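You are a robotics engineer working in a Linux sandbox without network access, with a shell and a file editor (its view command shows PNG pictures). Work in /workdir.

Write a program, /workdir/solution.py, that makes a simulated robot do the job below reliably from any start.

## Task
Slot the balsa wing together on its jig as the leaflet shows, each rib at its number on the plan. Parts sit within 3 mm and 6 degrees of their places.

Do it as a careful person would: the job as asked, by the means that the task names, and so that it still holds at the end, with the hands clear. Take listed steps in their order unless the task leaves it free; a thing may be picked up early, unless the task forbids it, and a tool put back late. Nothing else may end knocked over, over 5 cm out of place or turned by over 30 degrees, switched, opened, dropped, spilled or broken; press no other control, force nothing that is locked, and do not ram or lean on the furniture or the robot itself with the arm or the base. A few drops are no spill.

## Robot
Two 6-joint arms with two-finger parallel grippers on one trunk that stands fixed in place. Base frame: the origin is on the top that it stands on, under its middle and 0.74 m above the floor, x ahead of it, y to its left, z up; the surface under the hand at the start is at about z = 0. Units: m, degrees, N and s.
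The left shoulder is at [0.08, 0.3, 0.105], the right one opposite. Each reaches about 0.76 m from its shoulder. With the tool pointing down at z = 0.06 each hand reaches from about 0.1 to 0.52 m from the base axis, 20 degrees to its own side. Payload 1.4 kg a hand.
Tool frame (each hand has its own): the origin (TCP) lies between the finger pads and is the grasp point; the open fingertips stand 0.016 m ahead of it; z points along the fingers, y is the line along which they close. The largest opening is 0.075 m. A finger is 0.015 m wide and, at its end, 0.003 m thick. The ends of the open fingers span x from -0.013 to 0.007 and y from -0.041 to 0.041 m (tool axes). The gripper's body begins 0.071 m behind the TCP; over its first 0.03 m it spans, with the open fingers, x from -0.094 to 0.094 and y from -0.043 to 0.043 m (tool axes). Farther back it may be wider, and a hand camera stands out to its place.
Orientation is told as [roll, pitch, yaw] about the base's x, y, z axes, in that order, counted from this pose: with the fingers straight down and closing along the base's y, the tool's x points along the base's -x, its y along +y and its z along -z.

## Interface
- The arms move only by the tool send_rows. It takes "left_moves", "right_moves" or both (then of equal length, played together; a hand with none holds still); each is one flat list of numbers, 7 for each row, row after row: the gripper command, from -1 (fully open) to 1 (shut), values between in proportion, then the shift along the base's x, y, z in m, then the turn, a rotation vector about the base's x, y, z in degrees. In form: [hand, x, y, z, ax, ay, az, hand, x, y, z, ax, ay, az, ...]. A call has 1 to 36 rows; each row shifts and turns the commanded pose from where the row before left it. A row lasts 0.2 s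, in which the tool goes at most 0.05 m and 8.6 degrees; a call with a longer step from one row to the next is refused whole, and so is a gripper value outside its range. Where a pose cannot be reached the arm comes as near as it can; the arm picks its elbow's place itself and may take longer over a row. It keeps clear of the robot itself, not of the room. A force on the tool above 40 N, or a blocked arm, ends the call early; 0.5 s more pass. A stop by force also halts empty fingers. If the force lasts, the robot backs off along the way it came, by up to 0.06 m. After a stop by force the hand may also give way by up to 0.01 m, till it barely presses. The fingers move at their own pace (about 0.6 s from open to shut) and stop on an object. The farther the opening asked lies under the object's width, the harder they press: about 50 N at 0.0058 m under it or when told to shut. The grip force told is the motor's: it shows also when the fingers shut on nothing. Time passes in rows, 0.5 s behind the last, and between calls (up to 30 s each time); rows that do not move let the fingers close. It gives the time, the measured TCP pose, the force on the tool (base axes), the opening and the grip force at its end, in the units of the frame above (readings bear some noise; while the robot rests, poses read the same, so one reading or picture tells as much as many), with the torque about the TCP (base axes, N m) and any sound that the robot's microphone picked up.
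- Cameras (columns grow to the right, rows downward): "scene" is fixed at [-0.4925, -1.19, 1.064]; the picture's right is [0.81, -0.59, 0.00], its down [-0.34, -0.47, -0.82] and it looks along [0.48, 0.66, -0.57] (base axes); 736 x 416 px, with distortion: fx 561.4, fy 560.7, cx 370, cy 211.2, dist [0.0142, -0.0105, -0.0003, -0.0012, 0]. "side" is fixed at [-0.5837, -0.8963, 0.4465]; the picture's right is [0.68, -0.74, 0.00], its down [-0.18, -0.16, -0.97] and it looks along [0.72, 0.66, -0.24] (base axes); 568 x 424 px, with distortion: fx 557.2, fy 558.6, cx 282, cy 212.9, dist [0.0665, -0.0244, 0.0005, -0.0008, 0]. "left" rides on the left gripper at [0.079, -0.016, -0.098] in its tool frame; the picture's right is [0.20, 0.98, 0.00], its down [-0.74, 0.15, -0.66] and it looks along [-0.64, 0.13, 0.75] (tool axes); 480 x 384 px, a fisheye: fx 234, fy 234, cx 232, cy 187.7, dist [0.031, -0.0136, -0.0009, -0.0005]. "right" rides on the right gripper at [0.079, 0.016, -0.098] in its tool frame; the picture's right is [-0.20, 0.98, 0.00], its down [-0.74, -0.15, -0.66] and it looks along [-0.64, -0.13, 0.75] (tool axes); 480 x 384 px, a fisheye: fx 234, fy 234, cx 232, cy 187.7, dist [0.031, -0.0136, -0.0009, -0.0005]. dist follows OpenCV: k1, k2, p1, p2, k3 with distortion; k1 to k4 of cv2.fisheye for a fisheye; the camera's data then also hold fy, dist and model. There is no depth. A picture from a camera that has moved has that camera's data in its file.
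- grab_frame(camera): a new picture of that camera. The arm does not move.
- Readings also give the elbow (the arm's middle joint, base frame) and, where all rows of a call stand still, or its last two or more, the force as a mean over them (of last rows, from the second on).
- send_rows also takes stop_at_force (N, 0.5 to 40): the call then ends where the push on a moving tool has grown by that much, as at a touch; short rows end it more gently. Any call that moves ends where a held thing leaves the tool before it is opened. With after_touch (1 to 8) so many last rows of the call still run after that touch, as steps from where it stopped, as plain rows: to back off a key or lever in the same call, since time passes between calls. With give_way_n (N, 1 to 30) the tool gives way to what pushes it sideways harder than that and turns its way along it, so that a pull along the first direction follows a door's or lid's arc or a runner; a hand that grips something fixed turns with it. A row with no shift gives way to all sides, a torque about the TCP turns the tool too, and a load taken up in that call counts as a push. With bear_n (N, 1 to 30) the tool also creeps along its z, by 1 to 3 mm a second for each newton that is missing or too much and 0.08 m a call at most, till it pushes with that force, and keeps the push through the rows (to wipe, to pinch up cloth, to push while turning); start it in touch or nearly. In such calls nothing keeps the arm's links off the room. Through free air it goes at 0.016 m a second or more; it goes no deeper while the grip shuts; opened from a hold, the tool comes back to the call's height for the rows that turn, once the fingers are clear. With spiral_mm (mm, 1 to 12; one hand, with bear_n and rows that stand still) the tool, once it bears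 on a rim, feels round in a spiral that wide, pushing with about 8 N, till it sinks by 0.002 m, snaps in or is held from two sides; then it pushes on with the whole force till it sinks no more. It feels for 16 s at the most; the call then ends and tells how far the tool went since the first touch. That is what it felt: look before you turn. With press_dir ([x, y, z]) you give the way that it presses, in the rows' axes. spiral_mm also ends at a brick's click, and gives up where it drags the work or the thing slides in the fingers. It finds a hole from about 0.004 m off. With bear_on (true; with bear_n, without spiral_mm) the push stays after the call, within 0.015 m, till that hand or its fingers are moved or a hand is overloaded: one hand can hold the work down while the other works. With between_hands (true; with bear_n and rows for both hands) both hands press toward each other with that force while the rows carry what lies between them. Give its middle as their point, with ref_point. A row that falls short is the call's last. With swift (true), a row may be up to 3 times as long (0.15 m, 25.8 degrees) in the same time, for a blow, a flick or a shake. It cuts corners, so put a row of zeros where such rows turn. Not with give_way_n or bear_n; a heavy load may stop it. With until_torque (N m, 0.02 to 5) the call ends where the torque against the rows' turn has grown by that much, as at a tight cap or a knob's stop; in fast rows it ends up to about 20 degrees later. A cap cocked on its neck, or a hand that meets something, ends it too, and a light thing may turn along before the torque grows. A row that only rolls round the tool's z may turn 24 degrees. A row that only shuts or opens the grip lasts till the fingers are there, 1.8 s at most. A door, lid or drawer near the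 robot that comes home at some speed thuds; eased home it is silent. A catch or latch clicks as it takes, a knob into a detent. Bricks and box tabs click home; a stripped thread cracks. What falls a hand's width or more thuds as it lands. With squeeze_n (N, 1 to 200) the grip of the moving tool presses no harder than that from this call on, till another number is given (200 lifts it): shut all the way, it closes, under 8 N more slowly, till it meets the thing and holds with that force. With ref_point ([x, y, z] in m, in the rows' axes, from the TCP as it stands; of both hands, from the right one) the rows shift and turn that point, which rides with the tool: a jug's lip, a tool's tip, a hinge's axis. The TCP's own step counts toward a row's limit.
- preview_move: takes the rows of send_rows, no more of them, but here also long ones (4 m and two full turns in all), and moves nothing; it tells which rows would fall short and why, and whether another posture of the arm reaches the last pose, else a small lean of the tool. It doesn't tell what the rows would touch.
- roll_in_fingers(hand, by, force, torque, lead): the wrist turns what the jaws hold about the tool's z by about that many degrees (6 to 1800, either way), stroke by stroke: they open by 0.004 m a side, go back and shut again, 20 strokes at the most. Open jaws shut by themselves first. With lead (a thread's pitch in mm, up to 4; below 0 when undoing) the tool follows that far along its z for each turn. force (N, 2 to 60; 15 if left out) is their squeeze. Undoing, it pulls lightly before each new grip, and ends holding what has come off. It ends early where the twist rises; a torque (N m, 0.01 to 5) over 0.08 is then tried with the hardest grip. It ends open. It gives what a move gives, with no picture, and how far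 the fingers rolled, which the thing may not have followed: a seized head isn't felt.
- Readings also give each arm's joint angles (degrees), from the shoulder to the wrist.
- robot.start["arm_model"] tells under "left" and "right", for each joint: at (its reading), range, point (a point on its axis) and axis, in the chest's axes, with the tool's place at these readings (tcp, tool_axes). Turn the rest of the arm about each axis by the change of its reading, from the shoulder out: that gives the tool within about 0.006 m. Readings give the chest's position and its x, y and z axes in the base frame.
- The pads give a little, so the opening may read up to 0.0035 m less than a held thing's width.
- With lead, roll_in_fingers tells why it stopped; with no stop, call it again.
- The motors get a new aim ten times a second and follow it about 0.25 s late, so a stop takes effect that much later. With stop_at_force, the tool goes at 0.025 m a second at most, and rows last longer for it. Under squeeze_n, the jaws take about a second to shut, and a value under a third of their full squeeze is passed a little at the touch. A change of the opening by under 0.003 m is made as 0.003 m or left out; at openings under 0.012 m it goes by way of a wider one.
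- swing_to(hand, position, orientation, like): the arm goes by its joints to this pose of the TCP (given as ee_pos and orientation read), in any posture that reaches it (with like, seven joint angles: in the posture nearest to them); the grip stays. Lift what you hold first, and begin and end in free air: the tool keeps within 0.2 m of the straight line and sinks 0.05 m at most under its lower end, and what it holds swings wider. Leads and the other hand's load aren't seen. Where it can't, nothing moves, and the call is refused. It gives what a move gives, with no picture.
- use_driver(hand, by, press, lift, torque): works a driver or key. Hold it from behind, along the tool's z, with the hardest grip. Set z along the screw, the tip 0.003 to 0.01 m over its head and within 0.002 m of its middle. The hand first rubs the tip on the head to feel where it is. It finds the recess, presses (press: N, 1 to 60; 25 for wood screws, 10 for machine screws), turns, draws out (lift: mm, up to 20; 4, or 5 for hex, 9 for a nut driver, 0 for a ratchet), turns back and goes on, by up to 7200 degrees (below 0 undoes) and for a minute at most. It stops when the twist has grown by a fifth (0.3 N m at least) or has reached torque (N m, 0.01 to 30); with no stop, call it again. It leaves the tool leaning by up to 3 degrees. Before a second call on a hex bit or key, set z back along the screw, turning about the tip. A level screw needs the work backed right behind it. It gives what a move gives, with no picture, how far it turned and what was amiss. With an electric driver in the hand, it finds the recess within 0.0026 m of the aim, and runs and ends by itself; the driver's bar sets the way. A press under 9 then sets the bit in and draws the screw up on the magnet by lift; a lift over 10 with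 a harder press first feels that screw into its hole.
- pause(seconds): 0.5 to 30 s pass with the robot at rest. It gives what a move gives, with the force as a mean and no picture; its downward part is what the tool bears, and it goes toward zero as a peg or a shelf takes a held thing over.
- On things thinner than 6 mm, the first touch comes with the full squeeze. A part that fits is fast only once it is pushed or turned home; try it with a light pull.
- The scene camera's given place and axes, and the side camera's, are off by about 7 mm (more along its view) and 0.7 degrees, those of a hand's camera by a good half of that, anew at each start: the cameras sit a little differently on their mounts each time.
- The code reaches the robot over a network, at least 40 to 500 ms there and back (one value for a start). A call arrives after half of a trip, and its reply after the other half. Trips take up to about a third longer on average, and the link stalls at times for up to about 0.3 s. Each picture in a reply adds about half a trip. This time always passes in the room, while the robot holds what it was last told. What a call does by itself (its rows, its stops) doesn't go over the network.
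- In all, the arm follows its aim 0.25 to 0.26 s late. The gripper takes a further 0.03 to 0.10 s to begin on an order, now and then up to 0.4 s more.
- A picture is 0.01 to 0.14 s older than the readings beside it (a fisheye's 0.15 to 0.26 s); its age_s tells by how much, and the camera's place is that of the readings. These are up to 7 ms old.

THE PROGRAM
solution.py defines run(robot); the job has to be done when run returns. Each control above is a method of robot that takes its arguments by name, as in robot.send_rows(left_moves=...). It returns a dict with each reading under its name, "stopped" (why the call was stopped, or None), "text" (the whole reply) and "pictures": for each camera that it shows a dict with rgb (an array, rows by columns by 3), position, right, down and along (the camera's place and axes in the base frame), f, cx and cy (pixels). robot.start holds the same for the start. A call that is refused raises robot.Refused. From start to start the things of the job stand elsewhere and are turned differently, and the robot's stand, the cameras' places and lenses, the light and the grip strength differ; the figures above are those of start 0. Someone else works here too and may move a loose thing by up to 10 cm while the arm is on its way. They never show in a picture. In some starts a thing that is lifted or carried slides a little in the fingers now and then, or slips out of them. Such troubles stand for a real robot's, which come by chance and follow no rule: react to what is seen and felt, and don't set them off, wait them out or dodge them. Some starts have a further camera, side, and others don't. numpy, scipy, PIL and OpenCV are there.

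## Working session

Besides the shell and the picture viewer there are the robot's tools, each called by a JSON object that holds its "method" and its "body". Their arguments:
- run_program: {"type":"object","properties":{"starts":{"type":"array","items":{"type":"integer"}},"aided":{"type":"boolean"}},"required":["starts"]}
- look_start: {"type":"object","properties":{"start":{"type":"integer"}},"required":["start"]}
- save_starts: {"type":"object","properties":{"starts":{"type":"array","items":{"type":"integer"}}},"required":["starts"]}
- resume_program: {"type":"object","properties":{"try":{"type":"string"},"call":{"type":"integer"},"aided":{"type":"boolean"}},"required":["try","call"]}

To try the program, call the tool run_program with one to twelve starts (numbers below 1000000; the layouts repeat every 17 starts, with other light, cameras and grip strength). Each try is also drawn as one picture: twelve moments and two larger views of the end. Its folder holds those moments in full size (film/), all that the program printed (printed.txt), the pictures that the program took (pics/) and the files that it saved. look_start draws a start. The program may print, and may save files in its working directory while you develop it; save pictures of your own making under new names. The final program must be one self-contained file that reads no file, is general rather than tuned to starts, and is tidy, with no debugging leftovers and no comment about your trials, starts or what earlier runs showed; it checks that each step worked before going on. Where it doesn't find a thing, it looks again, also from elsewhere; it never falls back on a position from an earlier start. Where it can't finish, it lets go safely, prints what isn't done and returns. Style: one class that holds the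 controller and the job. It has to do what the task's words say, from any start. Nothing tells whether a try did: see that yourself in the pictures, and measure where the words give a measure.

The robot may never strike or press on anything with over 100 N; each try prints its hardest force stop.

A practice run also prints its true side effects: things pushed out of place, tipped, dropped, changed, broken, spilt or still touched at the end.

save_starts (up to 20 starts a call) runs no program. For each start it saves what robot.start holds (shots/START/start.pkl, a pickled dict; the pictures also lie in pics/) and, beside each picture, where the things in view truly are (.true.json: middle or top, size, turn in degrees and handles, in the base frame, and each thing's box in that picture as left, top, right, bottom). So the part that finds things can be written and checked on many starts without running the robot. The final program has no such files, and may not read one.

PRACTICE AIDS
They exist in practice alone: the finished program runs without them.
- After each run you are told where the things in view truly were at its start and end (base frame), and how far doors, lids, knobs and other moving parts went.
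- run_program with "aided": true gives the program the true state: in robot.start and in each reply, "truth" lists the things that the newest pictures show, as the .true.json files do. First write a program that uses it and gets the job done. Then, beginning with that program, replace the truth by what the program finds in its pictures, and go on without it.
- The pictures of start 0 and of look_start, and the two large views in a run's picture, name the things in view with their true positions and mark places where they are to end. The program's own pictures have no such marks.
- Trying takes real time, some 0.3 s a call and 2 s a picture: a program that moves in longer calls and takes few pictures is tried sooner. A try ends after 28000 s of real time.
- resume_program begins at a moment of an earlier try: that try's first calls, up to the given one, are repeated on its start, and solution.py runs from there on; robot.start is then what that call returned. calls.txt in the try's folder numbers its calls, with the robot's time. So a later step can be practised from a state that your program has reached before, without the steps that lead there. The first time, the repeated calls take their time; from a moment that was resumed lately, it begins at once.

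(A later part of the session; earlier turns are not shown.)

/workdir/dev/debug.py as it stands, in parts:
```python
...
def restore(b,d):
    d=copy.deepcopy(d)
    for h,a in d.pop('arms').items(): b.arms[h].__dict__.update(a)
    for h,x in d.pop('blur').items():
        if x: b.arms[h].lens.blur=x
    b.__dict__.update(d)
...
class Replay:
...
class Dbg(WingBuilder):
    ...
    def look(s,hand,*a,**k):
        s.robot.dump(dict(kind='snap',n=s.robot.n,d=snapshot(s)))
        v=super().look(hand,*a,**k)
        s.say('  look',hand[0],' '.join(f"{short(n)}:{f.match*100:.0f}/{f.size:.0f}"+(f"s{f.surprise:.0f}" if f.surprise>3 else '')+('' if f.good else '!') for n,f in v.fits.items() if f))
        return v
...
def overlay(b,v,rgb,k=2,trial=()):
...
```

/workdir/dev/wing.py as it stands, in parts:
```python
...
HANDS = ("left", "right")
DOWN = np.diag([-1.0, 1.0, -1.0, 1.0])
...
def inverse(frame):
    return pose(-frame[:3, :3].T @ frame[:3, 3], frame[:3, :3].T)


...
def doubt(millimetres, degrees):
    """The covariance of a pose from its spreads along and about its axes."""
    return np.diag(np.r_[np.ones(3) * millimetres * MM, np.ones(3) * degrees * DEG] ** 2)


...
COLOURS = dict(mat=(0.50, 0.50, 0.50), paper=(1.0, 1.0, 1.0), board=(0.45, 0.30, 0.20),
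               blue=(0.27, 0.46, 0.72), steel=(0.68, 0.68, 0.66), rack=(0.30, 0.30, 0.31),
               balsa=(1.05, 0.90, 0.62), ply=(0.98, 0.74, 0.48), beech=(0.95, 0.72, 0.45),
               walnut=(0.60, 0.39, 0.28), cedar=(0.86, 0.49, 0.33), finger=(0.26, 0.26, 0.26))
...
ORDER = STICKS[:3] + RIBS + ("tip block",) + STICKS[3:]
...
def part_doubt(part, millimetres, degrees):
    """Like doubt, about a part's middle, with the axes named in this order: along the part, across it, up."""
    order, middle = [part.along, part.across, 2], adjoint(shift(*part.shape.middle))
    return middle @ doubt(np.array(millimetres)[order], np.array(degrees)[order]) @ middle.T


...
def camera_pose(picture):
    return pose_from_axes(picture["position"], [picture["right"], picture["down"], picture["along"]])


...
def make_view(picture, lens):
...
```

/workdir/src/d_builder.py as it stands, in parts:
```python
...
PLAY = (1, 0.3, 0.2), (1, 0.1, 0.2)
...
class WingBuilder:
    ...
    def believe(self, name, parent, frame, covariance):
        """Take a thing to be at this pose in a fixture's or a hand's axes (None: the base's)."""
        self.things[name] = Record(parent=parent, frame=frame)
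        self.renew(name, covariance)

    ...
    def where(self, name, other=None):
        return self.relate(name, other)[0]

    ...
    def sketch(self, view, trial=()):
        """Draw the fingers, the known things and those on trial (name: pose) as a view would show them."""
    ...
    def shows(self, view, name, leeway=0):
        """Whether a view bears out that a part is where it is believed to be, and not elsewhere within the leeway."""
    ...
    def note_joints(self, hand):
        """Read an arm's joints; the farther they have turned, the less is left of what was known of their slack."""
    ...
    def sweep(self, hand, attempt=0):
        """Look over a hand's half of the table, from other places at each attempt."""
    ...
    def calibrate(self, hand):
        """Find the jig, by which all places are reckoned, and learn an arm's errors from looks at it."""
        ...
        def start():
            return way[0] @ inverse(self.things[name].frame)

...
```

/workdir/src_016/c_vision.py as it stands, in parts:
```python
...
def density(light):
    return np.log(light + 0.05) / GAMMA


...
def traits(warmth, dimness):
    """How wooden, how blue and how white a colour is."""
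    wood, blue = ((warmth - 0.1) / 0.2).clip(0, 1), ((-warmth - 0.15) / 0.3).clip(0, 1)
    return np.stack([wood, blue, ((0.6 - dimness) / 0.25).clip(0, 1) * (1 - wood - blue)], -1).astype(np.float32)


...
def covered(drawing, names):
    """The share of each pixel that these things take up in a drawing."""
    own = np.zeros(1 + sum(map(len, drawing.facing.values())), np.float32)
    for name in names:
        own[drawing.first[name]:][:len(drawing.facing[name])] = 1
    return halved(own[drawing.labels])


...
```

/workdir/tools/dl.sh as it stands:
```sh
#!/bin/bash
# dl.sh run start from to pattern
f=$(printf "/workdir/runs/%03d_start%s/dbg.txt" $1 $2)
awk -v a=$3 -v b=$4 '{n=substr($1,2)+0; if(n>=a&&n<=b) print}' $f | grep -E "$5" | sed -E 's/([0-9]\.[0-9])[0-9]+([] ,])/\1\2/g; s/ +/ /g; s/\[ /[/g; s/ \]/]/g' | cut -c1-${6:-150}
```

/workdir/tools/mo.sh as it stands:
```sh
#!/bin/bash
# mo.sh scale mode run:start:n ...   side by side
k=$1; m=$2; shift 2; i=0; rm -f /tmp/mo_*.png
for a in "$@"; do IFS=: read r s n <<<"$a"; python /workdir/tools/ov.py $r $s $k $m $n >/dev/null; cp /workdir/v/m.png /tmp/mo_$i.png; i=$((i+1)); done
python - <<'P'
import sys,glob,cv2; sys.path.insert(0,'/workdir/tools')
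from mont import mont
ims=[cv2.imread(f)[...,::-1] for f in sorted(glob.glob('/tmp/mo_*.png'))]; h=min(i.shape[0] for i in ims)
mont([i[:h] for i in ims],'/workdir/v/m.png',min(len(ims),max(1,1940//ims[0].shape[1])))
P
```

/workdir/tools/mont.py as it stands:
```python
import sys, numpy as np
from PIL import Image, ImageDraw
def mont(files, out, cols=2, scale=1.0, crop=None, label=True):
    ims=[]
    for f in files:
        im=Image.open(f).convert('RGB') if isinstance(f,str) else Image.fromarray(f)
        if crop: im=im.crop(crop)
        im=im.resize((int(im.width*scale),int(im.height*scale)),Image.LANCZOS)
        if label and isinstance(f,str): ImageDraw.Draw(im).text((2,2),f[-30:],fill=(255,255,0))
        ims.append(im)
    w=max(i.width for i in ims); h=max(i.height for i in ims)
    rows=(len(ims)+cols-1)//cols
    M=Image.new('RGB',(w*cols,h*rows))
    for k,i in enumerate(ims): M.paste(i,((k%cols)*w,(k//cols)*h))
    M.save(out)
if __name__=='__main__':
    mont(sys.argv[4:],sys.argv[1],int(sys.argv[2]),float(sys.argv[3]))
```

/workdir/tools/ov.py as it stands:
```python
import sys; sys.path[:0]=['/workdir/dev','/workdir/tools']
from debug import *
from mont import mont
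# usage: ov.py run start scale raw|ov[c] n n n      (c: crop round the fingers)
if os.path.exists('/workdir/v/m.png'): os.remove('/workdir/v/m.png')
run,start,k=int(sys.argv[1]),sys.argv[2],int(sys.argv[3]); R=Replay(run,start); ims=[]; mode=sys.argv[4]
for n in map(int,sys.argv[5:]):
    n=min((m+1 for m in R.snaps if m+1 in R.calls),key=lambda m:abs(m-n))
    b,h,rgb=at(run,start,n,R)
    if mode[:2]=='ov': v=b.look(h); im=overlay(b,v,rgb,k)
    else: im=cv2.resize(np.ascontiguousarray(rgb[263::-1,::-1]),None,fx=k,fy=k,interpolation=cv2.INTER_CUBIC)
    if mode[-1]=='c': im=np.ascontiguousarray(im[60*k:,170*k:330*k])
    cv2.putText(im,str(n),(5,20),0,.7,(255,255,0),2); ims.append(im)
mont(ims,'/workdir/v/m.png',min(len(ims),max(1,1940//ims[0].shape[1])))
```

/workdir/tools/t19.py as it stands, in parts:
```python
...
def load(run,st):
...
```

```bash
cd /workdir && cp final.py final_017.py && cp -r src src_017 && ls runs/017_start112 runs/017_start112/pics | head -20; head -c 1500 runs/017_start112/calls.txt; cat runs/017_start112/pics/$(ls runs/017_start112/pics | grep json | sed -n 8p)
```

```text
runs/017_start112:
calls.txt
film
film.png
pics
printed.txt
solution.py

runs/017_start112/pics:
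000_left.json
000_left.png
000_right.json
000_right.png
000_scene.json
000_scene.png
000_side.json
000_side.png
004_left.json
004_left.png
007_left.json
1 2.8 s send_rows
2 5.8 s send_rows
3 6.1 s grab_frame
4 12.9 s send_rows
5 13.2 s grab_frame
6 16.7 s send_rows
7 16.9 s grab_frame
8 20.5 s send_rows
9 20.8 s grab_frame
10 25.4 s send_rows
11 25.6 s grab_frame
12 30.1 s send_rows
13 30.3 s grab_frame
14 33.4 s send_rows
15 33.6 s grab_frame
16 38.0 s send_rows
17 38.2 s grab_frame
18 40.7 s send_rows
19 44.7 s send_rows
20 45.0 s grab_frame
21 52.0 s send_rows
22 52.2 s grab_frame
23 55.7 s send_rows
24 55.9 s grab_frame
25 59.3 s send_rows
26 59.7 s grab_frame
27 64.4 s send_rows
28 64.6 s grab_frame
29 69.0 s send_rows
30 69.2 s grab_frame
31 72.3 s send_rows
32 72.5 s grab_frame
33 77.0 s send_rows
34 77.2 s grab_frame
35 86.1 s send_rows
36 86.3 s grab_frame
37 94.6 s send_rows
38 94.8 s grab_frame
39 99.3 s send_rows
40 99.5 s grab_frame
41 108.8 s send_rows
42 112.2 s send_rows
43 112.4 s grab_frame
44 115.1 s send_rows
45 115.4 s grab_frame
46 122.3 s send_rows
47 122.5 s grab_frame
48 127.0 s send_rows
49 127.2 s grab_frame
50 130.1 s send_rows
51 130.3 s grab_frame
52 134.8 s send_rows
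53 135.1 s grab_frame
54 137.8 s send_rows
55 141.8 s send_rows
56 142.1 s grab_frame
57 146.7 s send_rows
58 147.0 s grab_frame
59 150.2 s send_rows
60 150.5 s grab_frame
61 155.3 s send_rows
62 155.5 s grab_frame
63 164.5 s send_rows
64 164.8 s grab_frame
65 187.5 s send_rows
66 187.8 s grab_frame
67 195.5 s send_rows
68 196.5 s send_rows
69 199.7 s send_rows
70 199.9 s grab_frame
71 202.0 s send_rows
72 205.2 s send_rows
73 205.4{"position": [0.2885, 0.112, 0.2058], "right": [0.9735, 0.2284, 0.0092], "down": [0.1632, -0.7224, 0.6719], "along": [0.1602, -0.6527, -0.7406], "f": 234.0, "cx": 232.0, "cy": 187.7, "fy": 234.0, "dist": [0.031, -0.0136, -0.0009, -0.0005], "model": "fisheye", "age_s": 0.233}
```

```bash
cd /workdir && cp dev/stub.py solution.py && cat solution.py
```

```text
import sys; sys.path.insert(0,'/workdir/dev')
from debug import *
def run(robot): go(robot)
```

{"method": "run_program", "body": {"starts": [103,105,107,112,118], "aided": true}}

```text
start 103: the program ran to its end; ended at 1564 s after 722 calls; force stops 0; side effects: none; picture: runs/018_start103/film.png
truly, at the start (base frame, m): number one rib middle [0.388, -0.329, 0.018], turned 180.0 degrees; number two rib middle [0.289, -0.326, 0.018], turned -180.0 degrees; number three rib middle [0.454, -0.324, 0.018], turned 180.0 degrees; number four rib middle [0.223, -0.322, 0.018], turned -180.0 degrees; number five rib middle [0.355, -0.32, 0.018], turned -180.0 degrees; number six rib middle [0.487, -0.317, 0.018], turned -180.0 degrees; number seven rib middle [0.256, -0.315, 0.018], turned -180.0 degrees; number eight rib middle [0.421, -0.313, 0.018], turned -180.0 degrees; number nine rib middle [0.322, -0.311, 0.018], turned -180.0 degrees; main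 spar middle [0.357, 0.058, 0.019], turned -82.0 degrees; rear spar middle [0.381, 0.254, 0.018], turned 0.0 degrees; trailing edge strip middle [0.38, 0.372, 0.016], turned 6.0 degrees; leading edge dowel middle [0.383, 0.286, 0.016], turned 0.0 degrees; top spar middle [0.383, 0.32, 0.016], turned 0.0 degrees; wing tip block middle [0.476, -0.012, 0.008], turned -5.0 degrees; black gear middle [0.343, -0.51, 0.019], turned -90.0 degrees
truly, at the end (base frame, m): number one rib middle [0.305, 0.15, 0.024], turned -90.0 degrees; number two rib middle [0.303, 0.11, 0.024], turned -90.0 degrees; number three rib middle [0.3, 0.07, 0.024], turned -90.0 degrees; number four rib middle [0.298, 0.03, 0.024], turned -90.0 degrees; number five rib middle [0.296, -0.01, 0.024], turned -90.0 degrees; number six rib middle [0.293, -0.05, 0.024], turned -90.0 degrees; number seven rib middle [0.291, -0.09, 0.024], turned -90.0 degrees; number eight rib middle [0.289, -0.13, 0.024], turned -90.0 degrees; number nine rib middle [0.286, -0.17, 0.024], turned -90.0 degrees; main spar middle [0.271, -0.013, 0.019], turned -90.0 degrees; rear spar middle [0.317, -0.013, 0.018], turned -90.0 degrees; trailing edge strip middle [0.364, -0.007, 0.016], turned -90.0 degrees; leading edge dowel middle [0.24, -0.007, 0.019], turned -90.0 degrees; top spar middle [0.271, -0.007, 0.033], turned -90.0 degrees; wing tip block middle [0.296, -0.188, 0.02], turned -90.0 degrees; brass gear middle [0.288, -0.51, 0.019], turned -90.0 degrees
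The wing is slotted together.
calls 722 sim 1563.7 cpu 125 wall 1531

start 105: the program ran to its end; ended at 1205 s after 590 calls; force stops 0; side effects: none; picture: runs/018_start105/film.png
truly, at the start (base frame, m): number one rib middle [0.388, -0.329, 0.018], turned 180.0 degrees; number two rib middle [0.289, -0.326, 0.018], turned -180.0 degrees; number three rib middle [0.454, -0.324, 0.018], turned 180.0 degrees; number four rib middle [0.223, -0.322, 0.018], turned -180.0 degrees; number five rib middle [0.355, -0.32, 0.018], turned -180.0 degrees; number six rib middle [0.487, -0.317, 0.018], turned -180.0 degrees; number seven rib middle [0.256, -0.315, 0.018], turned -180.0 degrees; number eight rib middle [0.421, -0.313, 0.018], turned -180.0 degrees; number nine rib middle [0.322, -0.311, 0.018], turned -180.0 degrees; main spar middle [0.381, 0.222, 0.019], turned 0.0 degrees; rear spar middle [0.381, 0.254, 0.018], turned 0.0 degrees; trailing edge strip middle [0.38, 0.372, 0.016], turned 6.0 degrees; leading edge dowel middle [0.383, 0.286, 0.016], turned 0.0 degrees; top spar middle [0.383, 0.32, 0.016], turned 0.0 degrees; wing tip block middle [0.452, -0.12, 0.008], turned 4.0 degrees; black gear middle [0.343, -0.51, 0.019], turned -90.0 degrees
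truly, at the end (base frame, m): number one rib middle [0.305, 0.15, 0.024], turned -90.0 degrees; number two rib middle [0.303, 0.11, 0.024], turned -90.0 degrees; number three rib middle [0.3, 0.07, 0.024], turned -90.0 degrees; number four rib middle [0.298, 0.03, 0.024], turned -90.0 degrees; number five rib middle [0.296, -0.01, 0.024], turned -90.0 degrees; number six rib middle [0.293, -0.05, 0.024], turned -90.0 degrees; number seven rib middle [0.291, -0.09, 0.024], turned -90.0 degrees; number eight rib middle [0.289, -0.13, 0.024], turned -90.0 degrees; number nine rib middle [0.286, -0.17, 0.024], turned -90.0 degrees; main spar middle [0.271, -0.013, 0.019], turned -90.0 degrees; rear spar middle [0.317, -0.013, 0.018], turned -90.0 degrees; trailing edge strip middle [0.365, -0.007, 0.016], turned -90.0 degrees; leading edge dowel middle [0.24, -0.006, 0.019], turned -90.0 degrees; top spar middle [0.271, -0.007, 0.033], turned -90.0 degrees; wing tip block middle [0.296, -0.189, 0.02], turned -90.0 degrees; ball bearing middle [0.233, -0.51, 0.017], turned -90.0 degrees
The wing is slotted together.
calls 590 sim 1205.1 cpu 92 wall 1170

start 107: the program ran to its end; ended at 643 s after 215 calls; force stops 0; side effects: none; picture: runs/018_start107/film.png
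truly, at the start (base frame, m): number one rib middle [0.388, -0.329, 0.018], turned 180.0 degrees; number two rib middle [0.289, -0.326, 0.018], turned -180.0 degrees; number three rib middle [0.454, -0.324, 0.018], turned 180.0 degrees; number four rib middle [0.223, -0.322, 0.018], turned -180.0 degrees; number five rib middle [0.355, -0.32, 0.018], turned -180.0 degrees; number six rib middle [0.487, -0.317, 0.018], turned -180.0 degrees; number seven rib middle [0.256, -0.315, 0.018], turned -180.0 degrees; number eight rib middle [0.421, -0.313, 0.018], turned -180.0 degrees; number nine rib middle [0.322, -0.311, 0.018], turned -180.0 degrees; main spar middle [0.201, 0.088, 0.018], turned -35.0 degrees; rear spar middle [0.383, 0.239, 0.018], turned 1.0 degrees; trailing edge strip middle [0.38, 0.372, 0.016], turned 6.0 degrees; leading edge dowel middle [0.383, 0.286, 0.016], turned 0.0 degrees; top spar middle [0.383, 0.32, 0.016], turned 0.0 degrees; wing tip block middle [0.456, -0.147, 0.008], turned -14.0 degrees; black gear middle [0.343, -0.51, 0.019], turned -90.0 degrees
truly, at the end (base frame, m): number one rib middle [0.388, -0.329, 0.018], turned 180.0 degrees; number two rib middle [0.289, -0.326, 0.018], turned -180.0 degrees; number three rib middle [0.454, -0.324, 0.018], turned 180.0 degrees; number four rib middle [0.223, -0.322, 0.018], turned -180.0 degrees; number five rib middle [0.355, -0.32, 0.018], turned -180.0 degrees; number six rib middle [0.487, -0.317, 0.018], turned -180.0 degrees; number seven rib middle [0.256, -0.315, 0.018], turned -180.0 degrees; number eight rib middle [0.421, -0.313, 0.018], turned -180.0 degrees; number nine rib middle [0.322, -0.311, 0.018], turned -180.0 degrees; main spar middle [0.201, 0.088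, 0.018], turned -35.0 degrees; rear spar middle [0.383, 0.239, 0.018], turned 1.0 degrees; trailing edge strip middle [0.38, 0.372, 0.016], turned 6.0 degrees; leading edge dowel middle [0.383, 0.286, 0.016], turned 0.0 degrees; top spar middle [0.383, 0.32, 0.016], turned 0.0 degrees; wing tip block middle [0.456, -0.147, 0.008], turned -14.0 degrees; ball bearing middle [0.233, -0.51, 0.017], turned -90.0 degrees
Not done, for the main spar isn't to be seen. Left to fit: main spar, rear spar, trailing edge, rib 1, rib 2, rib 3, rib 4, rib 5, rib 6, rib 7, rib 8, rib 9, tip block, dowel, top spar.
calls 215 sim 643.1 cpu 165 wall 774

start 112: the program ran to its end; ended at 1481 s after 710 calls; force stops 0; side effects: none; picture: runs/018_start112/film.png
truly, at the start (base frame, m): number one rib middle [0.388, -0.329, 0.018], turned 180.0 degrees; number two rib middle [0.289, -0.326, 0.018], turned -180.0 degrees; number three rib middle [0.454, -0.324, 0.018], turned 180.0 degrees; number four rib middle [0.223, -0.322, 0.018], turned -180.0 degrees; number five rib middle [0.355, -0.32, 0.018], turned -180.0 degrees; number six rib middle [0.487, -0.317, 0.018], turned -180.0 degrees; number seven rib middle [0.256, -0.315, 0.018], turned -180.0 degrees; number eight rib middle [0.421, -0.313, 0.018], turned -180.0 degrees; number nine rib middle [0.322, -0.311, 0.018], turned -180.0 degrees; main spar middle [0.287, -0.032, 0.019], turned -78.0 degrees; rear spar middle [0.381, 0.254, 0.018], turned 0.0 degrees; trailing edge strip middle [0.38, 0.372, 0.016], turned 6.0 degrees; leading edge dowel middle [0.383, 0.286, 0.016], turned 0.0 degrees; top spar middle [0.383, 0.32, 0.016], turned 0.0 degrees; wing tip block middle [0.598,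 -0.3, 0.008], turned -89.0 degrees; black gear middle [0.343, -0.51, 0.019], turned -90.0 degrees
truly, at the end (base frame, m): number one rib middle [0.304, 0.15, 0.024], turned -90.0 degrees; number two rib middle [0.302, 0.11, 0.024], turned -90.0 degrees; number three rib middle [0.3, 0.07, 0.024], turned -90.0 degrees; number four rib middle [0.298, 0.03, 0.024], turned -90.0 degrees; number five rib middle [0.296, -0.01, 0.024], turned -90.0 degrees; number six rib middle [0.294, -0.05, 0.024], turned -90.0 degrees; number seven rib middle [0.291, -0.09, 0.024], turned -90.0 degrees; number eight rib middle [0.289, -0.129, 0.024], turned -90.0 degrees; number nine rib middle [0.287, -0.169, 0.024], turned -90.0 degrees; main spar middle [0.271, -0.013, 0.019], turned -90.0 degrees; rear spar middle [0.317, -0.013, 0.018], turned -90.0 degrees; trailing edge strip middle [0.365, -0.007, 0.016], turned -90.0 degrees; leading edge dowel middle [0.24, -0.006, 0.019], turned -90.0 degrees; top spar middle [0.271, -0.007, 0.033], turned -90.0 degrees; wing tip block middle [0.296, -0.189, 0.02], turned -89.0 degrees; ball bearing middle [0.233, -0.51, 0.017], turned -90.0 degrees
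The wing is slotted together.
calls 710 sim 1480.6 cpu 120 wall 1433

start 118: the program ran to its end; ended at 1876 s after 866 calls; force stops 0; side effects: none; picture: runs/018_start118/film.png
truly, at the start (base frame, m): number one rib middle [0.388, -0.229, 0.018], turned 180.0 degrees; number two rib middle [0.289, -0.226, 0.018], turned -180.0 degrees; number three rib middle [0.454, -0.224, 0.018], turned 180.0 degrees; number four rib middle [0.223, -0.222, 0.018], turned -180.0 degrees; number five rib middle [0.355, -0.22, 0.018], turned -180.0 degrees; number six rib middle [0.487, -0.217, 0.018], turned -180.0 degrees; number seven rib middle [0.256, -0.215, 0.018], turned -180.0 degrees; number eight rib middle [0.421, -0.213, 0.018], turned -180.0 degrees; number nine rib middle [0.322, -0.211, 0.018], turned -180.0 degrees; main spar middle [0.244, 0.065, 0.019], turned -131.0 degrees; rear spar middle [0.384, 0.341, 0.018], turned 1.0 degrees; trailing edge strip middle [0.38, 0.472, 0.016], turned 6.0 degrees; leading edge dowel middle [0.383, 0.386, 0.016], turned 0.0 degrees; top spar middle [0.383, 0.42, 0.016], turned 0.0 degrees; wing tip block middle [0.428, -0.057, 0.008], turned 179.0 degrees; black gear middle [0.343, -0.41, 0.019], turned -90.0 degrees
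truly, at the end (base frame, m): number one rib middle [0.305, 0.25, 0.024], turned -90.0 degrees; number two rib middle [0.302, 0.21, 0.024], turned -90.0 degrees; number three rib middle [0.3, 0.17, 0.024], turned -90.0 degrees; number four rib middle [0.298, 0.13, 0.024], turned -90.0 degrees; number five rib middle [0.296, 0.09, 0.024], turned -90.0 degrees; number six rib middle [0.294, 0.05, 0.024], turned -90.0 degrees; number seven rib middle [0.292, 0.01, 0.024], turned -90.0 degrees; number eight rib middle [0.289, -0.03, 0.024], turned -90.0 degrees; number nine rib middle [0.287, -0.07, 0.024], turned -90.0 degrees; main spar middle [0.271, 0.087, 0.019], turned -90.0 degrees; rear spar middle [0.317, 0.087, 0.018], turned -90.0 degrees; trailing edge strip middle [0.364, 0.093, 0.016], turned -90.0 degrees; leading edge dowel middle [0.241, 0.093, 0.019], turned -90.0 degrees; top spar middle [0.272, 0.093, 0.033], turned -90.0 degrees; wing tip block middle [0.296, -0.089, 0.02], turned -89.0 degrees; ball bearing middle [0.233, -0.41, 0.017], turned -90.0 degrees
the right hand has come down on something
the right hand has come down on something
the right hand has come down on something
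the right hand has come down on something
the right hand has come down on something
the right hand has come down on something
the right hand has come down on something
The wing is slotted together.
calls 866 sim 1876.2 cpu 155 wall 1623
```

```bash
cd /workdir && tools/dl.sh 18 107 0 80 "look|cand|absent|tails|jig|rack" 190 | head -70; tools/mo.sh 1 raw 18:107:3 18:107:11 18:107:13 18:107:20 18:107:28 18:107:30 18:112:11 18:112:28
```

```text
[3] jig [(0.6, 399, array([282., -20., -2.])), (0.2, 345, array([358., -59., 0.])), (0.2, 402, array([283., -60., -1.]))]
[5] look l ji:62/402 le:72/84
[7] look l ji:76/342 le:67/83
[9] look l ji:72/198 le:81/94
[11] look l ji:75/358 le:69/79
[13] look l ji:64/266 le:67/80
[15] look l ji:80/230 le:72/77
[17] look l ji:86/95 le:44/79
[20] jig [(0.7, 392, array([281., -9., 4.])), (0.3, 329, array([356., -10., 4.])), (0.3, 356, array([356., -51., 2.]))]
[22] look r ji:66/332 ri:71/96
[24] look r ji:73/327 ri:56/82
[26] look r ji:74/187 ri:67/92
[28] look r ji:80/414 ri:66/76
[30] look r ji:71/191 ri:65/77
[32] look r ji:82/200 ri:72/79
[34] look r ji:83/106 ri:59/77
[34] rib rack [(0.3, 498, array([372., -342., 1.])), (0.4, 438, array([371., -304., -1.])), (0.2, 537, array([338., -342., 1.]))]
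[36] look r rira:57/303 ri:67/78 ji:69/142 ri1:45/131 ri2:36/129! ri3:57/115 ri4:32/108! ri5:48/93 ri6:25/74! ri7:17/49! ri8:13/37! ri9:25/50!
[38] look r rira:38/341 ri:71/77 ri1:34/93s5! ri2:25/112s4! ri3:45/116s5 ri4:31/118! ri5:51/120s3 ri6:42/113s3 ri7:57/65 ri8:50/32
[40] look r rira:49/303 ri:56/79 ri1:29/79! ri2:21/79! ri3:50/75 ri4:33/70! ri5:55/81 ri6:38/104s5 ri7:45/116s3 ri8:34/107! ri9:34/101!
[40] tails [5 2 7 0 4 8 1 6 3] [0.2 0.2 0.3 0.0 0.3 -0.0 -0.0 0.2 0.2]
[40] absent []
[40] stick rack [(0.3, 1144, array([384., 214., 0.])), (0.2, 741, array([345., 215., -2.])), (0.3, 1144, array([384., 214., 0.]))]
[43] look l stra:30/239! le:50/81 ji:66/168 masp:2/254! resp:69/248s8! tred:57/147 do:53/109 tosp:66/161
[45] look l stra:37/263! le:52/79 ji:72/63 masp:3/195! resp:0/150! tred:56/225 do:32/116! tosp:69/213
[45] absent ['main spar', 'rear spar']
[45] cand tip block 7.6 [467. -168. -2.] 71 0.3 162 12 4457
[45] cand tip block -38.1 [489. -114. -20.] -112 0.1 119 106 3762
[45] cand tip block -22.6 [490. -137. -21.] -127 0.1 105 40 3402
[45] cand tip block -38.6 [489. -114. -19.] -113 0.1 119 110 3782
[45] cand tip block 7.7 [467. -168. -2.] 72 0.3 161 12 4509
[47] look l ji:72/385 le:65/81 stra:37/151! do:70/47
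[49] look l stra:48/77 le:66/82 ji:62/292
[51] look l stra:51/404 le:69/81 tred:53/95 do:63/152 tosp:81/122
[53] look l stra:41/305 le:50/78 tred:68/154 do:35/70! tosp:66/83
[56] look r ji:78/385 ri:72/80 rira:52/265 stra:42/84 ri1:38/22! ri2:50/29 ri4:61/23 ri5:48/21 ri7:54/26 ri9:41/26
[58] look r ji:73/192 ri:61/80
[60] look r rira:63/284 ri:71/80 ji:82/200 ri1:63/82 ri2:50/46 ri3:56/108 ri4:44/40 ri5:53/65 ri6:61/95 ri7:47/43 ri8:55/94 ri9:44/51
[62] look r rira:52/309 ri:58/80 ri1:51/106 ri2:63/88 ri3:49/53 ri5:63/98 ri6:54/37 ri8:46/60 ri9:61/83
[62] cand tip block 72.6 [464. -177. 1.] 77 0.6 194 1 5271
[62] cand tip block -35.8 [488. -115. -18.] -113 0.1 117 98 3699
[62] cand tip block -19.0 [489. -138. -21.] -129 0.1 102 26 3179
[62] cand tip block -36.4 [487. -116. -17.] -113 0.1 119 100 3748
[62] cand tip block 9.7 [467. -169. -2.] 72 0.3 161 8 4383
[64] look r rira:46/371 ri:36/74! ji:79/141 ri1:48/59 ri2:44/38 ri3:47/41 ri4:52/64 ri5:53/48 ri6:41/13 ri7:47/57 ri8:49/53 ri9:56/18 tibl:69/142
[64] cand tip block 32.4 [466. -178. -4.] 75 0.3 248 15 7860
[64] cand slide 0.0 14.6 2.5
[64] cand slide -7.0 15.8 2.7
[64] cand rear spar 13.5 [207. 78. 14.] -124 0.3 243 3 1873
[64] cand rear spar 16.5 [207. 78. 14.] 56 0.3 244 1 1928
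[64] cand slide 0.0 15.1 1.9
[64] cand slide -7.0 13.6 1.7
[64] cand rear spar 17.6 [207. 78. 14.] 56 0.3 239 1 1887
[64] cand rear spar 15.7 [207. 78. 14.] -124 0.3 231 2 1822
[64] cand slide -8.0 11.6 2.0
[64] cand slide 1.0 11.0 2.0
[64] cand rear spar 15.5 [207. 78. 14.] -124 0.3 243 2 1892
[64] cand rear spar 17.1 [207. 78. 15.] 56 0.3 245 1 1948
[64] cand slide -5.0 12.0 2.7
[64] cand slide -2.0 10.8 2.8
[64] cand rear spar 16.5 [207. 78. 14.] 56 0.3 247 1 1913
[64] cand rear spar 15.5 [207. 78. 14.] -124 0.3 244 3 1892
[64] cand slide 0.0 11.6 1.2
[64] cand slide -7.0 12.9 1.2
[64] cand rear spar 7.2 [207. 77. 14.] -124 0.2 175 3 1584
[64] cand rear spar 8.7 [207. 78. 14.] 56 0.3 183 2 1656
[67] look l ji:69/409 le:66/81 stra:37/153! do:69/49
[69] look l stra:49/75 le:66/82 ji:62/289
[71] look l stra:49/408 le:71/81 tred:56/98 do:62/151 tosp:82/125
[73] look l stra:41/303 le:50/78 tred:69/152 do:39/68 tosp:62/80
```

View /workdir/v/m.png

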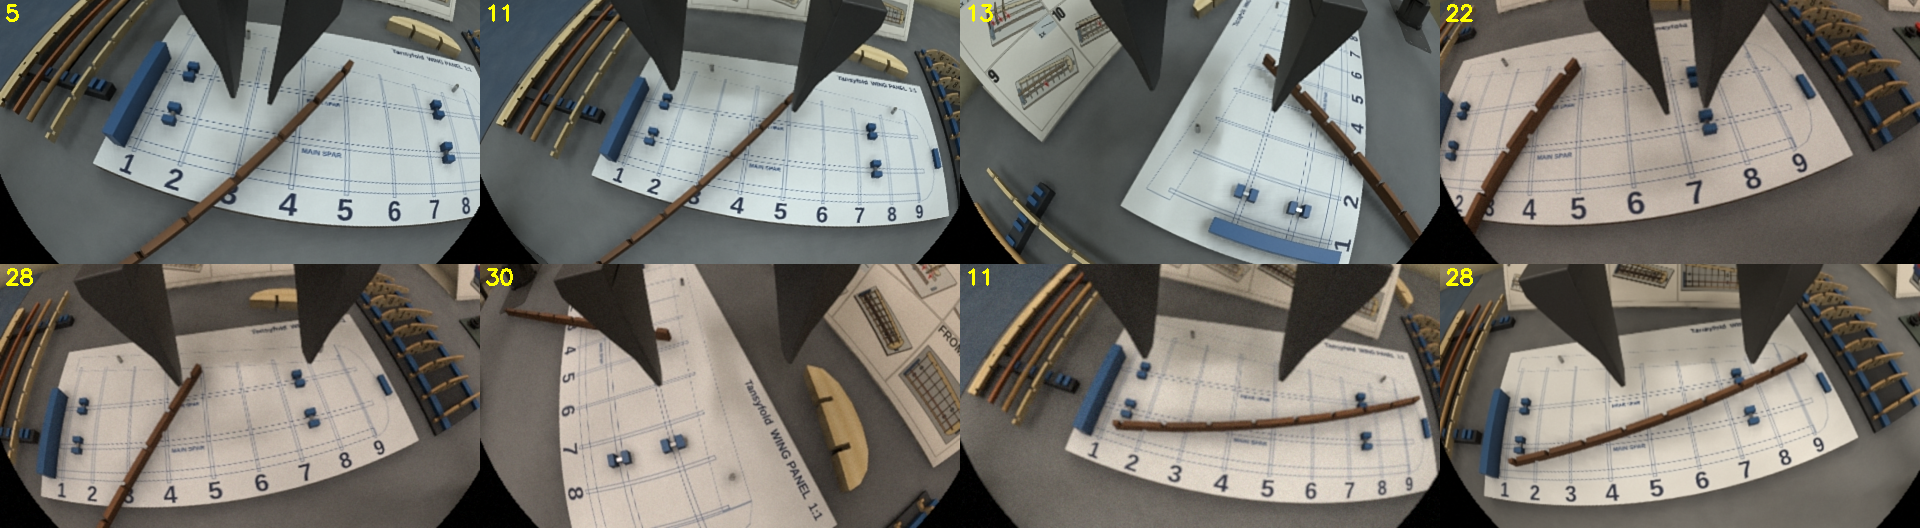

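```bash
cd /workdir && sed -n '/^def traits/,/^def draw/p;/^def slide_scores/,/^def bare/p' src/c_vision.py; for f in runs/01[4568]*/dbg.txt; do n=$(grep -m1 -n "plan main" $f | cut -d: -f1); [ -n "$n" ] && head -$n $f | grep -E "cand (main|slide)" | tail -4 | awk -v f=${f:5:13} '/slide/{s=s" "$5} /main/{t=t" "$5} END{if(t)print f,"slide",s,"score",t}'; done
```

```text
def traits(warmth, dimness):
    """How wooden, how blue and how white a colour is."""
    wood, blue = ((warmth - 0.1) / 0.2).clip(0, 1), ((-warmth - 0.15) / 0.3).clip(0, 1)
    return np.stack([wood, blue, ((0.6 - dimness) / 0.25).clip(0, 1) * (1 - wood - blue)], -1).astype(np.float32)


def blur_of(grey):
    """The blur of the strongest edges (pixels), told from how much a further blur flattens them."""
    sharp, soft = (np.hypot(*np.gradient(image)) for image in (grey, cv2.GaussianBlur(grey, (0, 0), 1.5)))
    strong = (soft > np.percentile(soft, 98)) & (soft > 0.97 * cv2.dilate(soft, None))
    return np.sqrt(np.clip(1.5 ** 2 / (np.percentile(sharp[strong] / soft[strong], 35) ** 2 - 1) - 0.5, 0.4, 4))


def make_view(picture, lens):
    light = cv2.GaussianBlur(LINEAR[picture["rgb"][:lens.rows]], (0, 0), 0.5)
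    tones = density(cv2.GaussianBlur(light, (0, 0), 0.5) + 1)
    warmth, brightness = tones[..., 0] - tones[..., 2] - 0.05, tones.mean(2)
    for width in (0.25, 0.12, 0.08):
        grey = lens.inside & (abs(warmth) < width)
        warmth -= np.median(warmth[grey])
    return Record(lens=lens, light=light, blur=blur_of(light[..., 1]),
                  traits=traits(warmth, np.percentile(brightness[grey], 97) - brightness))


def draw(view, placed, up):
def slide_scores(view, marks, frame, slides):
    """How well a stick's ends and notches agree with the picture after each of these slides along its length."""
    scores = np.zeros(len(slides))
    crosswise = marks and chosen(marks, abs(unit(marks["along"])[:, 1]) < 0.9)
    bare = view.clear & ~grown(view.traits[..., 0] > 0.5, 2)
    for index, slide in enumerate(slides if marks and len(crosswise["size"]) else ()):
        slid = frame @ shift(y=slide)
        offsets, quality, _ = edge_candidates(view, crosswise, slid, 1)
        scores[index] = ((quality / (1 + offsets ** 2)).max(1) @ crosswise["size"]
                         - lookup(bare, project(view.lens, apply(slid, marks["point"]))) @ marks["size"] / 2)
    return scores


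def bare_spots(view, drawing, name):
014_start1/db slide  41.1 33.5 score  180.2 166.7
014_start10/d slide  71.9 49.9 score  268.5 230.6
014_start13/d slide  66.3 43.7 score  250.1 209.4
014_start16/d slide  67.6 51.4 score  208.5 171.2
014_start2/db slide  64.0 43.7 score  157.8 124.2
014_start4/db slide  66.1 52.0 score  216.6 191.2
014_start5/db slide  51.1 38.9 score  152.1 130.8
014_start7/db slide  67.6 51.6 score  248.5 225.1
015_start17/d slide  62.0 44.1 score  208.9 182.2
015_start18/d slide  17.9 19.6 score  175.5 158.7
015_start19/d slide  60.8 37.2 score  136.7 110.2
015_start21/d slide  67.4 51.7 score  231.4 200.0
015_start22/d slide  48.6 39.3 score  157.6 136.1
015_start23/d slide  68.5 51.9 score  217.9 189.9
015_start25/d slide  58.6 44.5 score  193.6 166.6
015_start27/d slide  70.2 51.1 score  261.8 232.8
015_start31/d slide  65.0 49.1 score  218.4 190.7
015_start33/d slide  67.4 51.2 score  219.5 182.8
016_start35/d slide  66.6 46.4 score  185.7 156.4
016_start36/d slide  63.5 44.2 score  158.3 120.7
016_start40/d slide  67.7 52.3 score  220.8 196.4
016_start41/d slide  12.3 15.3 score  250.5 223.5
016_start42/d slide  56.8 43.6 score  191.0 167.8
016_start43/d slide  70.7 46.1 score  240.3 204.9
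016_start44/d slide  14.1 13.1 score  121.2 8.8
016_start47/d slide  74.3 51.1 score  252.6 218.6
016_start50/d slide  71.8 53.8 score  228.9 190.5
016_start67/d slide  67.7 52.7 score  217.1 185.6
018_start103/ slide  32.7 28.5 score  197.3 184.2
018_start112/ slide  73.3 51.6 score  278.4 244.7
018_start118/ slide  67.3 49.3 score  203.4 165.0
```

```bash
cd /workdir && cat tools/t17.py; grep -E "cand (main|slide)" runs/016_start44/dbg.txt | tail -24 | cut -c1-100;  grep -E "cand (main|slide)" runs/016_start41/dbg.txt | tail -4 | cut -c1-100
```

```text
import sys,re; sys.path[:0]=['/workdir/dev','/workdir/tools']
from debug import *
run=int(sys.argv[1])
for st in sys.argv[2:]:
    R=Replay(run,st); b=Dbg(R); b.out=open('/tmp/o.txt','w')
    def send(hand,commands,rest=2,**o):
        while R.calls[R.n+1]['kind']=='send_rows' and hand+'_moves' in R.calls[R.n+1]['args']:
            b.reading=R.send_rows(); b.note_joints(hand)
        b.arms[hand].parked=False
    def snap(hand,old=b.snap):
        while R.calls[R.n+1]['kind']=='send_rows':
            b.reading=R.send_rows(); b.note_joints('left' if 'left_moves' in R.calls[R.n]['args'] else 'right')
        return old(R.calls[R.n+1]['args']['camera'])
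    b.send=lambda *a,**k:None; b.snap=snap; t=time.time()
    try: b.survey()
    except Exception as e: traceback.print_exc(limit=-1)
    b.out.close(); print(st,round(time.time()-t),'s'); os.system("grep -E 'tails|absent' /tmp/o.txt | cut -c1-120")
    for n in ('main spar','rear spar','tip block'):
        if n in b.things: print(n,round(np.degrees(np.arctan2(*b.where(n)[1::-1,0]))-90),b.vs_truth(n),R.truth[TRUE[n]]['yaw'])
[64]    cand slide 0.0 60.9 -2.9
[64]    cand slide -7.0 44.3 -1.1
[64]    cand main spar 271.5 [283. -37.  12.] 13 0.79 499 1 4666
[64]    cand main spar 236.5 [283. -37.  12.] -167 0.75 503 65 4717
[64]    cand slide -6.0 26.0 -1.5
[64]    cand slide -1.0 30.4 -2.5
[64]    cand main spar 236.1 [283. -37.  12.] -167 0.74 505 66 4715
[64]    cand main spar 271.7 [283. -37.  12.] 13 0.79 499 1 4668
[64]    cand slide 0.0 59.5 -2.6
[64]    cand slide -7.0 44.9 -0.7
[64]    cand main spar 272.0 [283. -37.  12.] 13 0.79 500 1 4666
[64]    cand main spar 236.6 [283. -37.  12.] -167 0.75 504 66 4717
[64]    cand slide -7.0 39.5 -0.4
[64]    cand slide 0.0 54.3 -0.7
[64]    cand main spar 237.8 [283. -37.  12.] -167 0.75 502 65 4726
[64]    cand main spar 272.8 [283. -37.  12.] 13 0.8 498 1 4679
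[64]    cand slide -4.0 32.8 -1.1
[64]    cand slide -2.0 38.7 -1.8
[64]    cand main spar 236.6 [283. -37.  12.] -167 0.74 505 65 4715
[64]    cand main spar 271.9 [283. -37.  12.] 13 0.79 500 1 4665
[66]    cand slide 0.0 14.1 -2.6
[66]    cand slide -13.0 13.1 -0.1
[66]    cand main spar 121.2 [285. -37.   8.] 13 0.57 395 16 4740
[66]    cand main spar 8.8 [287. -35.   2.] -167 0.29 329 22 3011
[1066]    cand slide -2.0 1.7 0.4
[1066]    cand slide 2.0 1.7 0.4
[1068]    cand slide -2.0 -1.2 -4.0
[1068]    cand slide 2.0 -1.2 -4.0
```

```bash
cd /workdir && ls runs/017_start107/pics/*.png | wc -l; ls runs/017_start107/pics/*.png | sed 's/.*\///; s/.png//; s/eft//; s/ight//' | tr '\n' ' '
```

```text
158
000_l 000_r 000_scene 000_side 004_l 007_l 009_l 012_l 015_l 018_l 020_l 023_l 027_r 030_r 032_r 035_r 038_r 040_r 043_r 046_r 049_r 052_r 054_r 058_l 061_l 064_l 066_l 069_l 071_l 075_r 078_r 080_r 083_r 086_r 089_l 092_l 094_l 097_l 100_r 103_r 105_r 107_r 110_r 113_l 116_l 118_l 120_l 124_r 126_r 128_r 131_r 133_r 136_r 139_l 142_l 144_l 146_l 149_r 152_r 154_r 156_r 159_r 162_l 164_l 167_l 169_l 172_r 174_r 176_r 179_r 183_l 185_l 187_l 190_l 192_l 195_r 197_r 199_r 202_r 206_l 208_l 210_l 212_l 214_l 218_r 220_r 222_r 224_r 228_l 230_l 235_l 238_l 241_l 247_l 251_l 267_l 272_l 275_l 281_l 284_l 287_l 302_l 306_l 309_l 316_l 319_l 333_l 338_r 341_r 344_r 350_r 354_r 357_r 382_r 389_l 391_l 393_l 395_l 398_r 401_r 403_r 405_r 407_r 410_l 412_l 414_l 416_l 420_r 422_r 424_r 426_r 428_r 431_l 433_l 435_l 437_l 441_r 443_r 445_r 447_r 449_r 452_l 454_l 456_l 459_l 462_r 464_r 466_r 468_r 470_r 473_l 475_l 477_l 479_l 483_r 485_r 487_r 489_r 
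```

```bash
cd /workdir && cat > tools/pr.py <<'E'
# picture-only replay of a self-contained run, with robot.start taken from a logged run or from shots/
import sys,re,json,io; sys.path[:0]=['/workdir/dev','/workdir/tools']
from debug import *
class Pics:
    Refused=ValueError; truth={}
    def __init__(s,run,st):
        f=glob.glob(f'/workdir/runs/*_start{st}/log.pkl')
        s.start=pickle.load(open(f[0],'rb'))['r'] if f else pickle.load(open(f'/workdir/shots/{st}/start.pkl','rb'))
        s.files=sorted((f for f in glob.glob(f'/workdir/runs/{run:03d}_start{st}/pics/*.png') if '/000_' not in f),key=lambda f:int(os.path.basename(f).split('_')[0])); s.n=0
    def dump(s,e): pass
def builder(run,st):
    R=Pics(run,st); b=Dbg(R); b.send=lambda *a,**k:None; b.reading=dict(b.reading)
    def snap(hand=None):
        f=next(f for f in R.files if int(os.path.basename(f).split('_')[0])>R.n); n,h=os.path.basename(f)[:-4].split('_'); R.n=int(n)
        p=json.load(open(f[:-3]+'json')); p['rgb']=R.rgb=cv2.imread(f)[...,::-1].copy()
        T=camera_pose(p)@inverse(b.arms[h].mount); b.reading[h+'_ee_pos']=T[:3,3]; b.reading[h+'_orientation']=Rotation.from_matrix((T@DOWN)[:3,:3]).as_euler('xyz',degrees=True)
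        b.note_joints(h); b.note_joints(h)
        v=make_view(p,b.arms[h].lens); v.hand,v.gap,v.camera,v.fits=h,b.arms[hand or h].gap,b.where(h+' camera'),{}
        return v
    b.snap=snap
    return b,R
E
cat > /tmp/a.py <<'E'
import sys; sys.path[:0]=['/workdir/tools']
from pr import *
b,R=builder(17,107); b.out=io.StringIO()
for h in HANDS: b.calibrate(h); b.sweep(h)
b.out=None
for n in ORDER[:4]: b.believe(n,'jig',b.parts[n].seat,part_doubt(b.parts[n],*PLAY))
ims=[]
for n in (333,382,389,391):
    R.n=n-1; v=b.look('right'); print(b.shows(v,'rib 1',doubt(2,1.5))); ims.append(overlay(b,v,R.rgb,2))
cv2.imwrite('v/m.png',np.vstack([np.hstack(ims[:2]),np.hstack(ims[2:])])[...,::-1])
E
python /tmp/a.py
```

```text
[333]   look r ji:76/230 le:74/79 masp:59/144 resp:67/202 tred:69/232 ri1:2/88!
[333]    shows rib 1 2 4 88 967 1129
False
[382]   look r ji:63/175 ri:69/80 masp:55/103 resp:70/76 tred:69/35 ri1:36/128!
[382]    shows rib 1 35 34 127 0 2049
True
[389]   look r ji:68/332 le:70/79 masp:74/239 resp:70/218 tred:73/185 ri1:48/77
[389]    shows rib 1 47 49 76 0 854
True
[391]   look r ji:64/300 le:75/80 masp:53/129 resp:41/77 tred:75/193 ri1:56/127
[391]    shows rib 1 56 56 127 0 1173
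True
```

View /workdir/v/m.png

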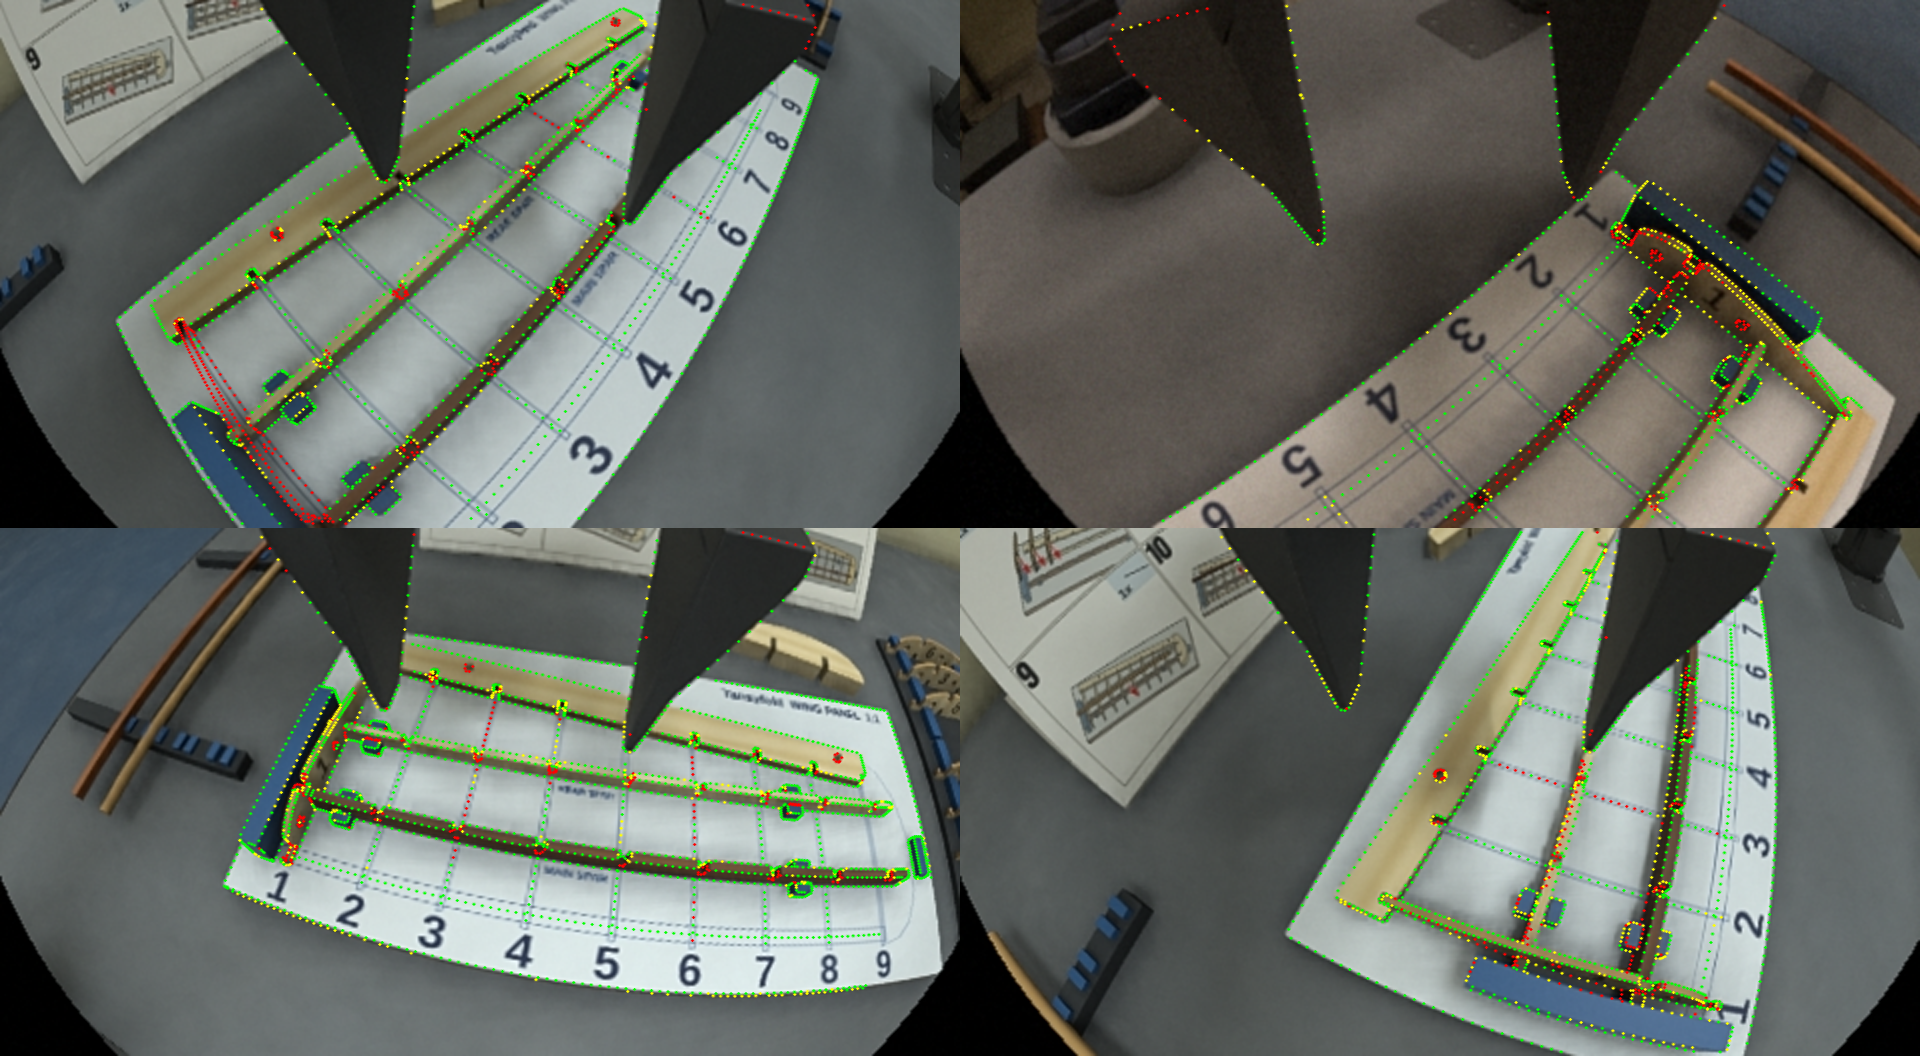

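```bash
cd /workdir && cat > /tmp/a.py <<'E'
import sys,io; sys.path[:0]=['/workdir/dev','/workdir/tools']
from debug import *
from collections import defaultdict
H=defaultdict(list)
for run,st in [(16,s) for s in (35,36,40,41,42,43,44,45,46,47)]+[(18,s) for s in (103,105,112,118)]+[(15,s) for s in (17,19,20,21,22)]:
    R=Replay(run,str(st)); N=[n for n,e in R.calls.items() if e['kind']=='grab_frame' and n-1 in R.snaps and n>70]
    b=None
    for n in N[::9]:
        if b is None: b=Dbg(R)
        restore(b,R.snaps[n-1]); R.n=n-1; h=R.calls[n]['args']['camera']; b.out=io.StringIO(); v=b.look(h); d=b.sketch(v)
        tones=density(cv2.GaussianBlur(v.light,(0,0),.5)+1); w=tones[...,0]-tones[...,2]-.05
        for width in (.25,.12,.08):
            grey=v.lens.inside&(abs(w)<width); w-=np.median(w[grey])
        t=tones[...,0]-tones[...,1]; t-=np.median(t[grey])
        for name,f in v.fits.items():
            if name in ORDER and f and f.good and f.size>40:
                m=(covered(d,[name])>.7)&v.clear&(v.traits[...,0]>.5)
                if m.sum()>100: H[name.split()[0]].append(t[m].sum()/w[m].sum())
for k,v in H.items(): print(k,len(v),np.percentile(v,[0,2,20,50,80,98,100]))
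for c in ('walnut','balsa','ply','beech','cedar'): r,g,bb=np.log(COLOURS[c]); print(c,round((r-g)/(r-bb),2))
E
time python /tmp/a.py; sed -n '/^def density/,/^def lookup/p' src/c_vision.py
```

```text
main 135 [0.54 0.54 0.55 0.56 0.57 0.58 0.6 ]
tip 83 [0.25 0.27 0.3  0.31 0.32 0.32 0.33]
rear 167 [0.29 0.3  0.31 0.32 0.33 0.34 0.34]
dowel 57 [0.36 0.36 0.37 0.38 0.39 0.4  0.43]
trailing 160 [0.19 0.24 0.3  0.31 0.32 0.34 0.34]
rib 794 [0.32 0.33 0.35 0.36 0.37 0.38 0.41]
top 70 [0.53 0.53 0.55 0.56 0.57 0.59 0.59]
walnut 0.57
balsa 0.29
ply 0.39
beech 0.37
cedar 0.59
def density(light):
    return np.log(light + 0.05) / GAMMA


def lookup(image, pixels, scale=1):
real	1m24.343s
user	1m22.689s
sys	0m1.296s
```

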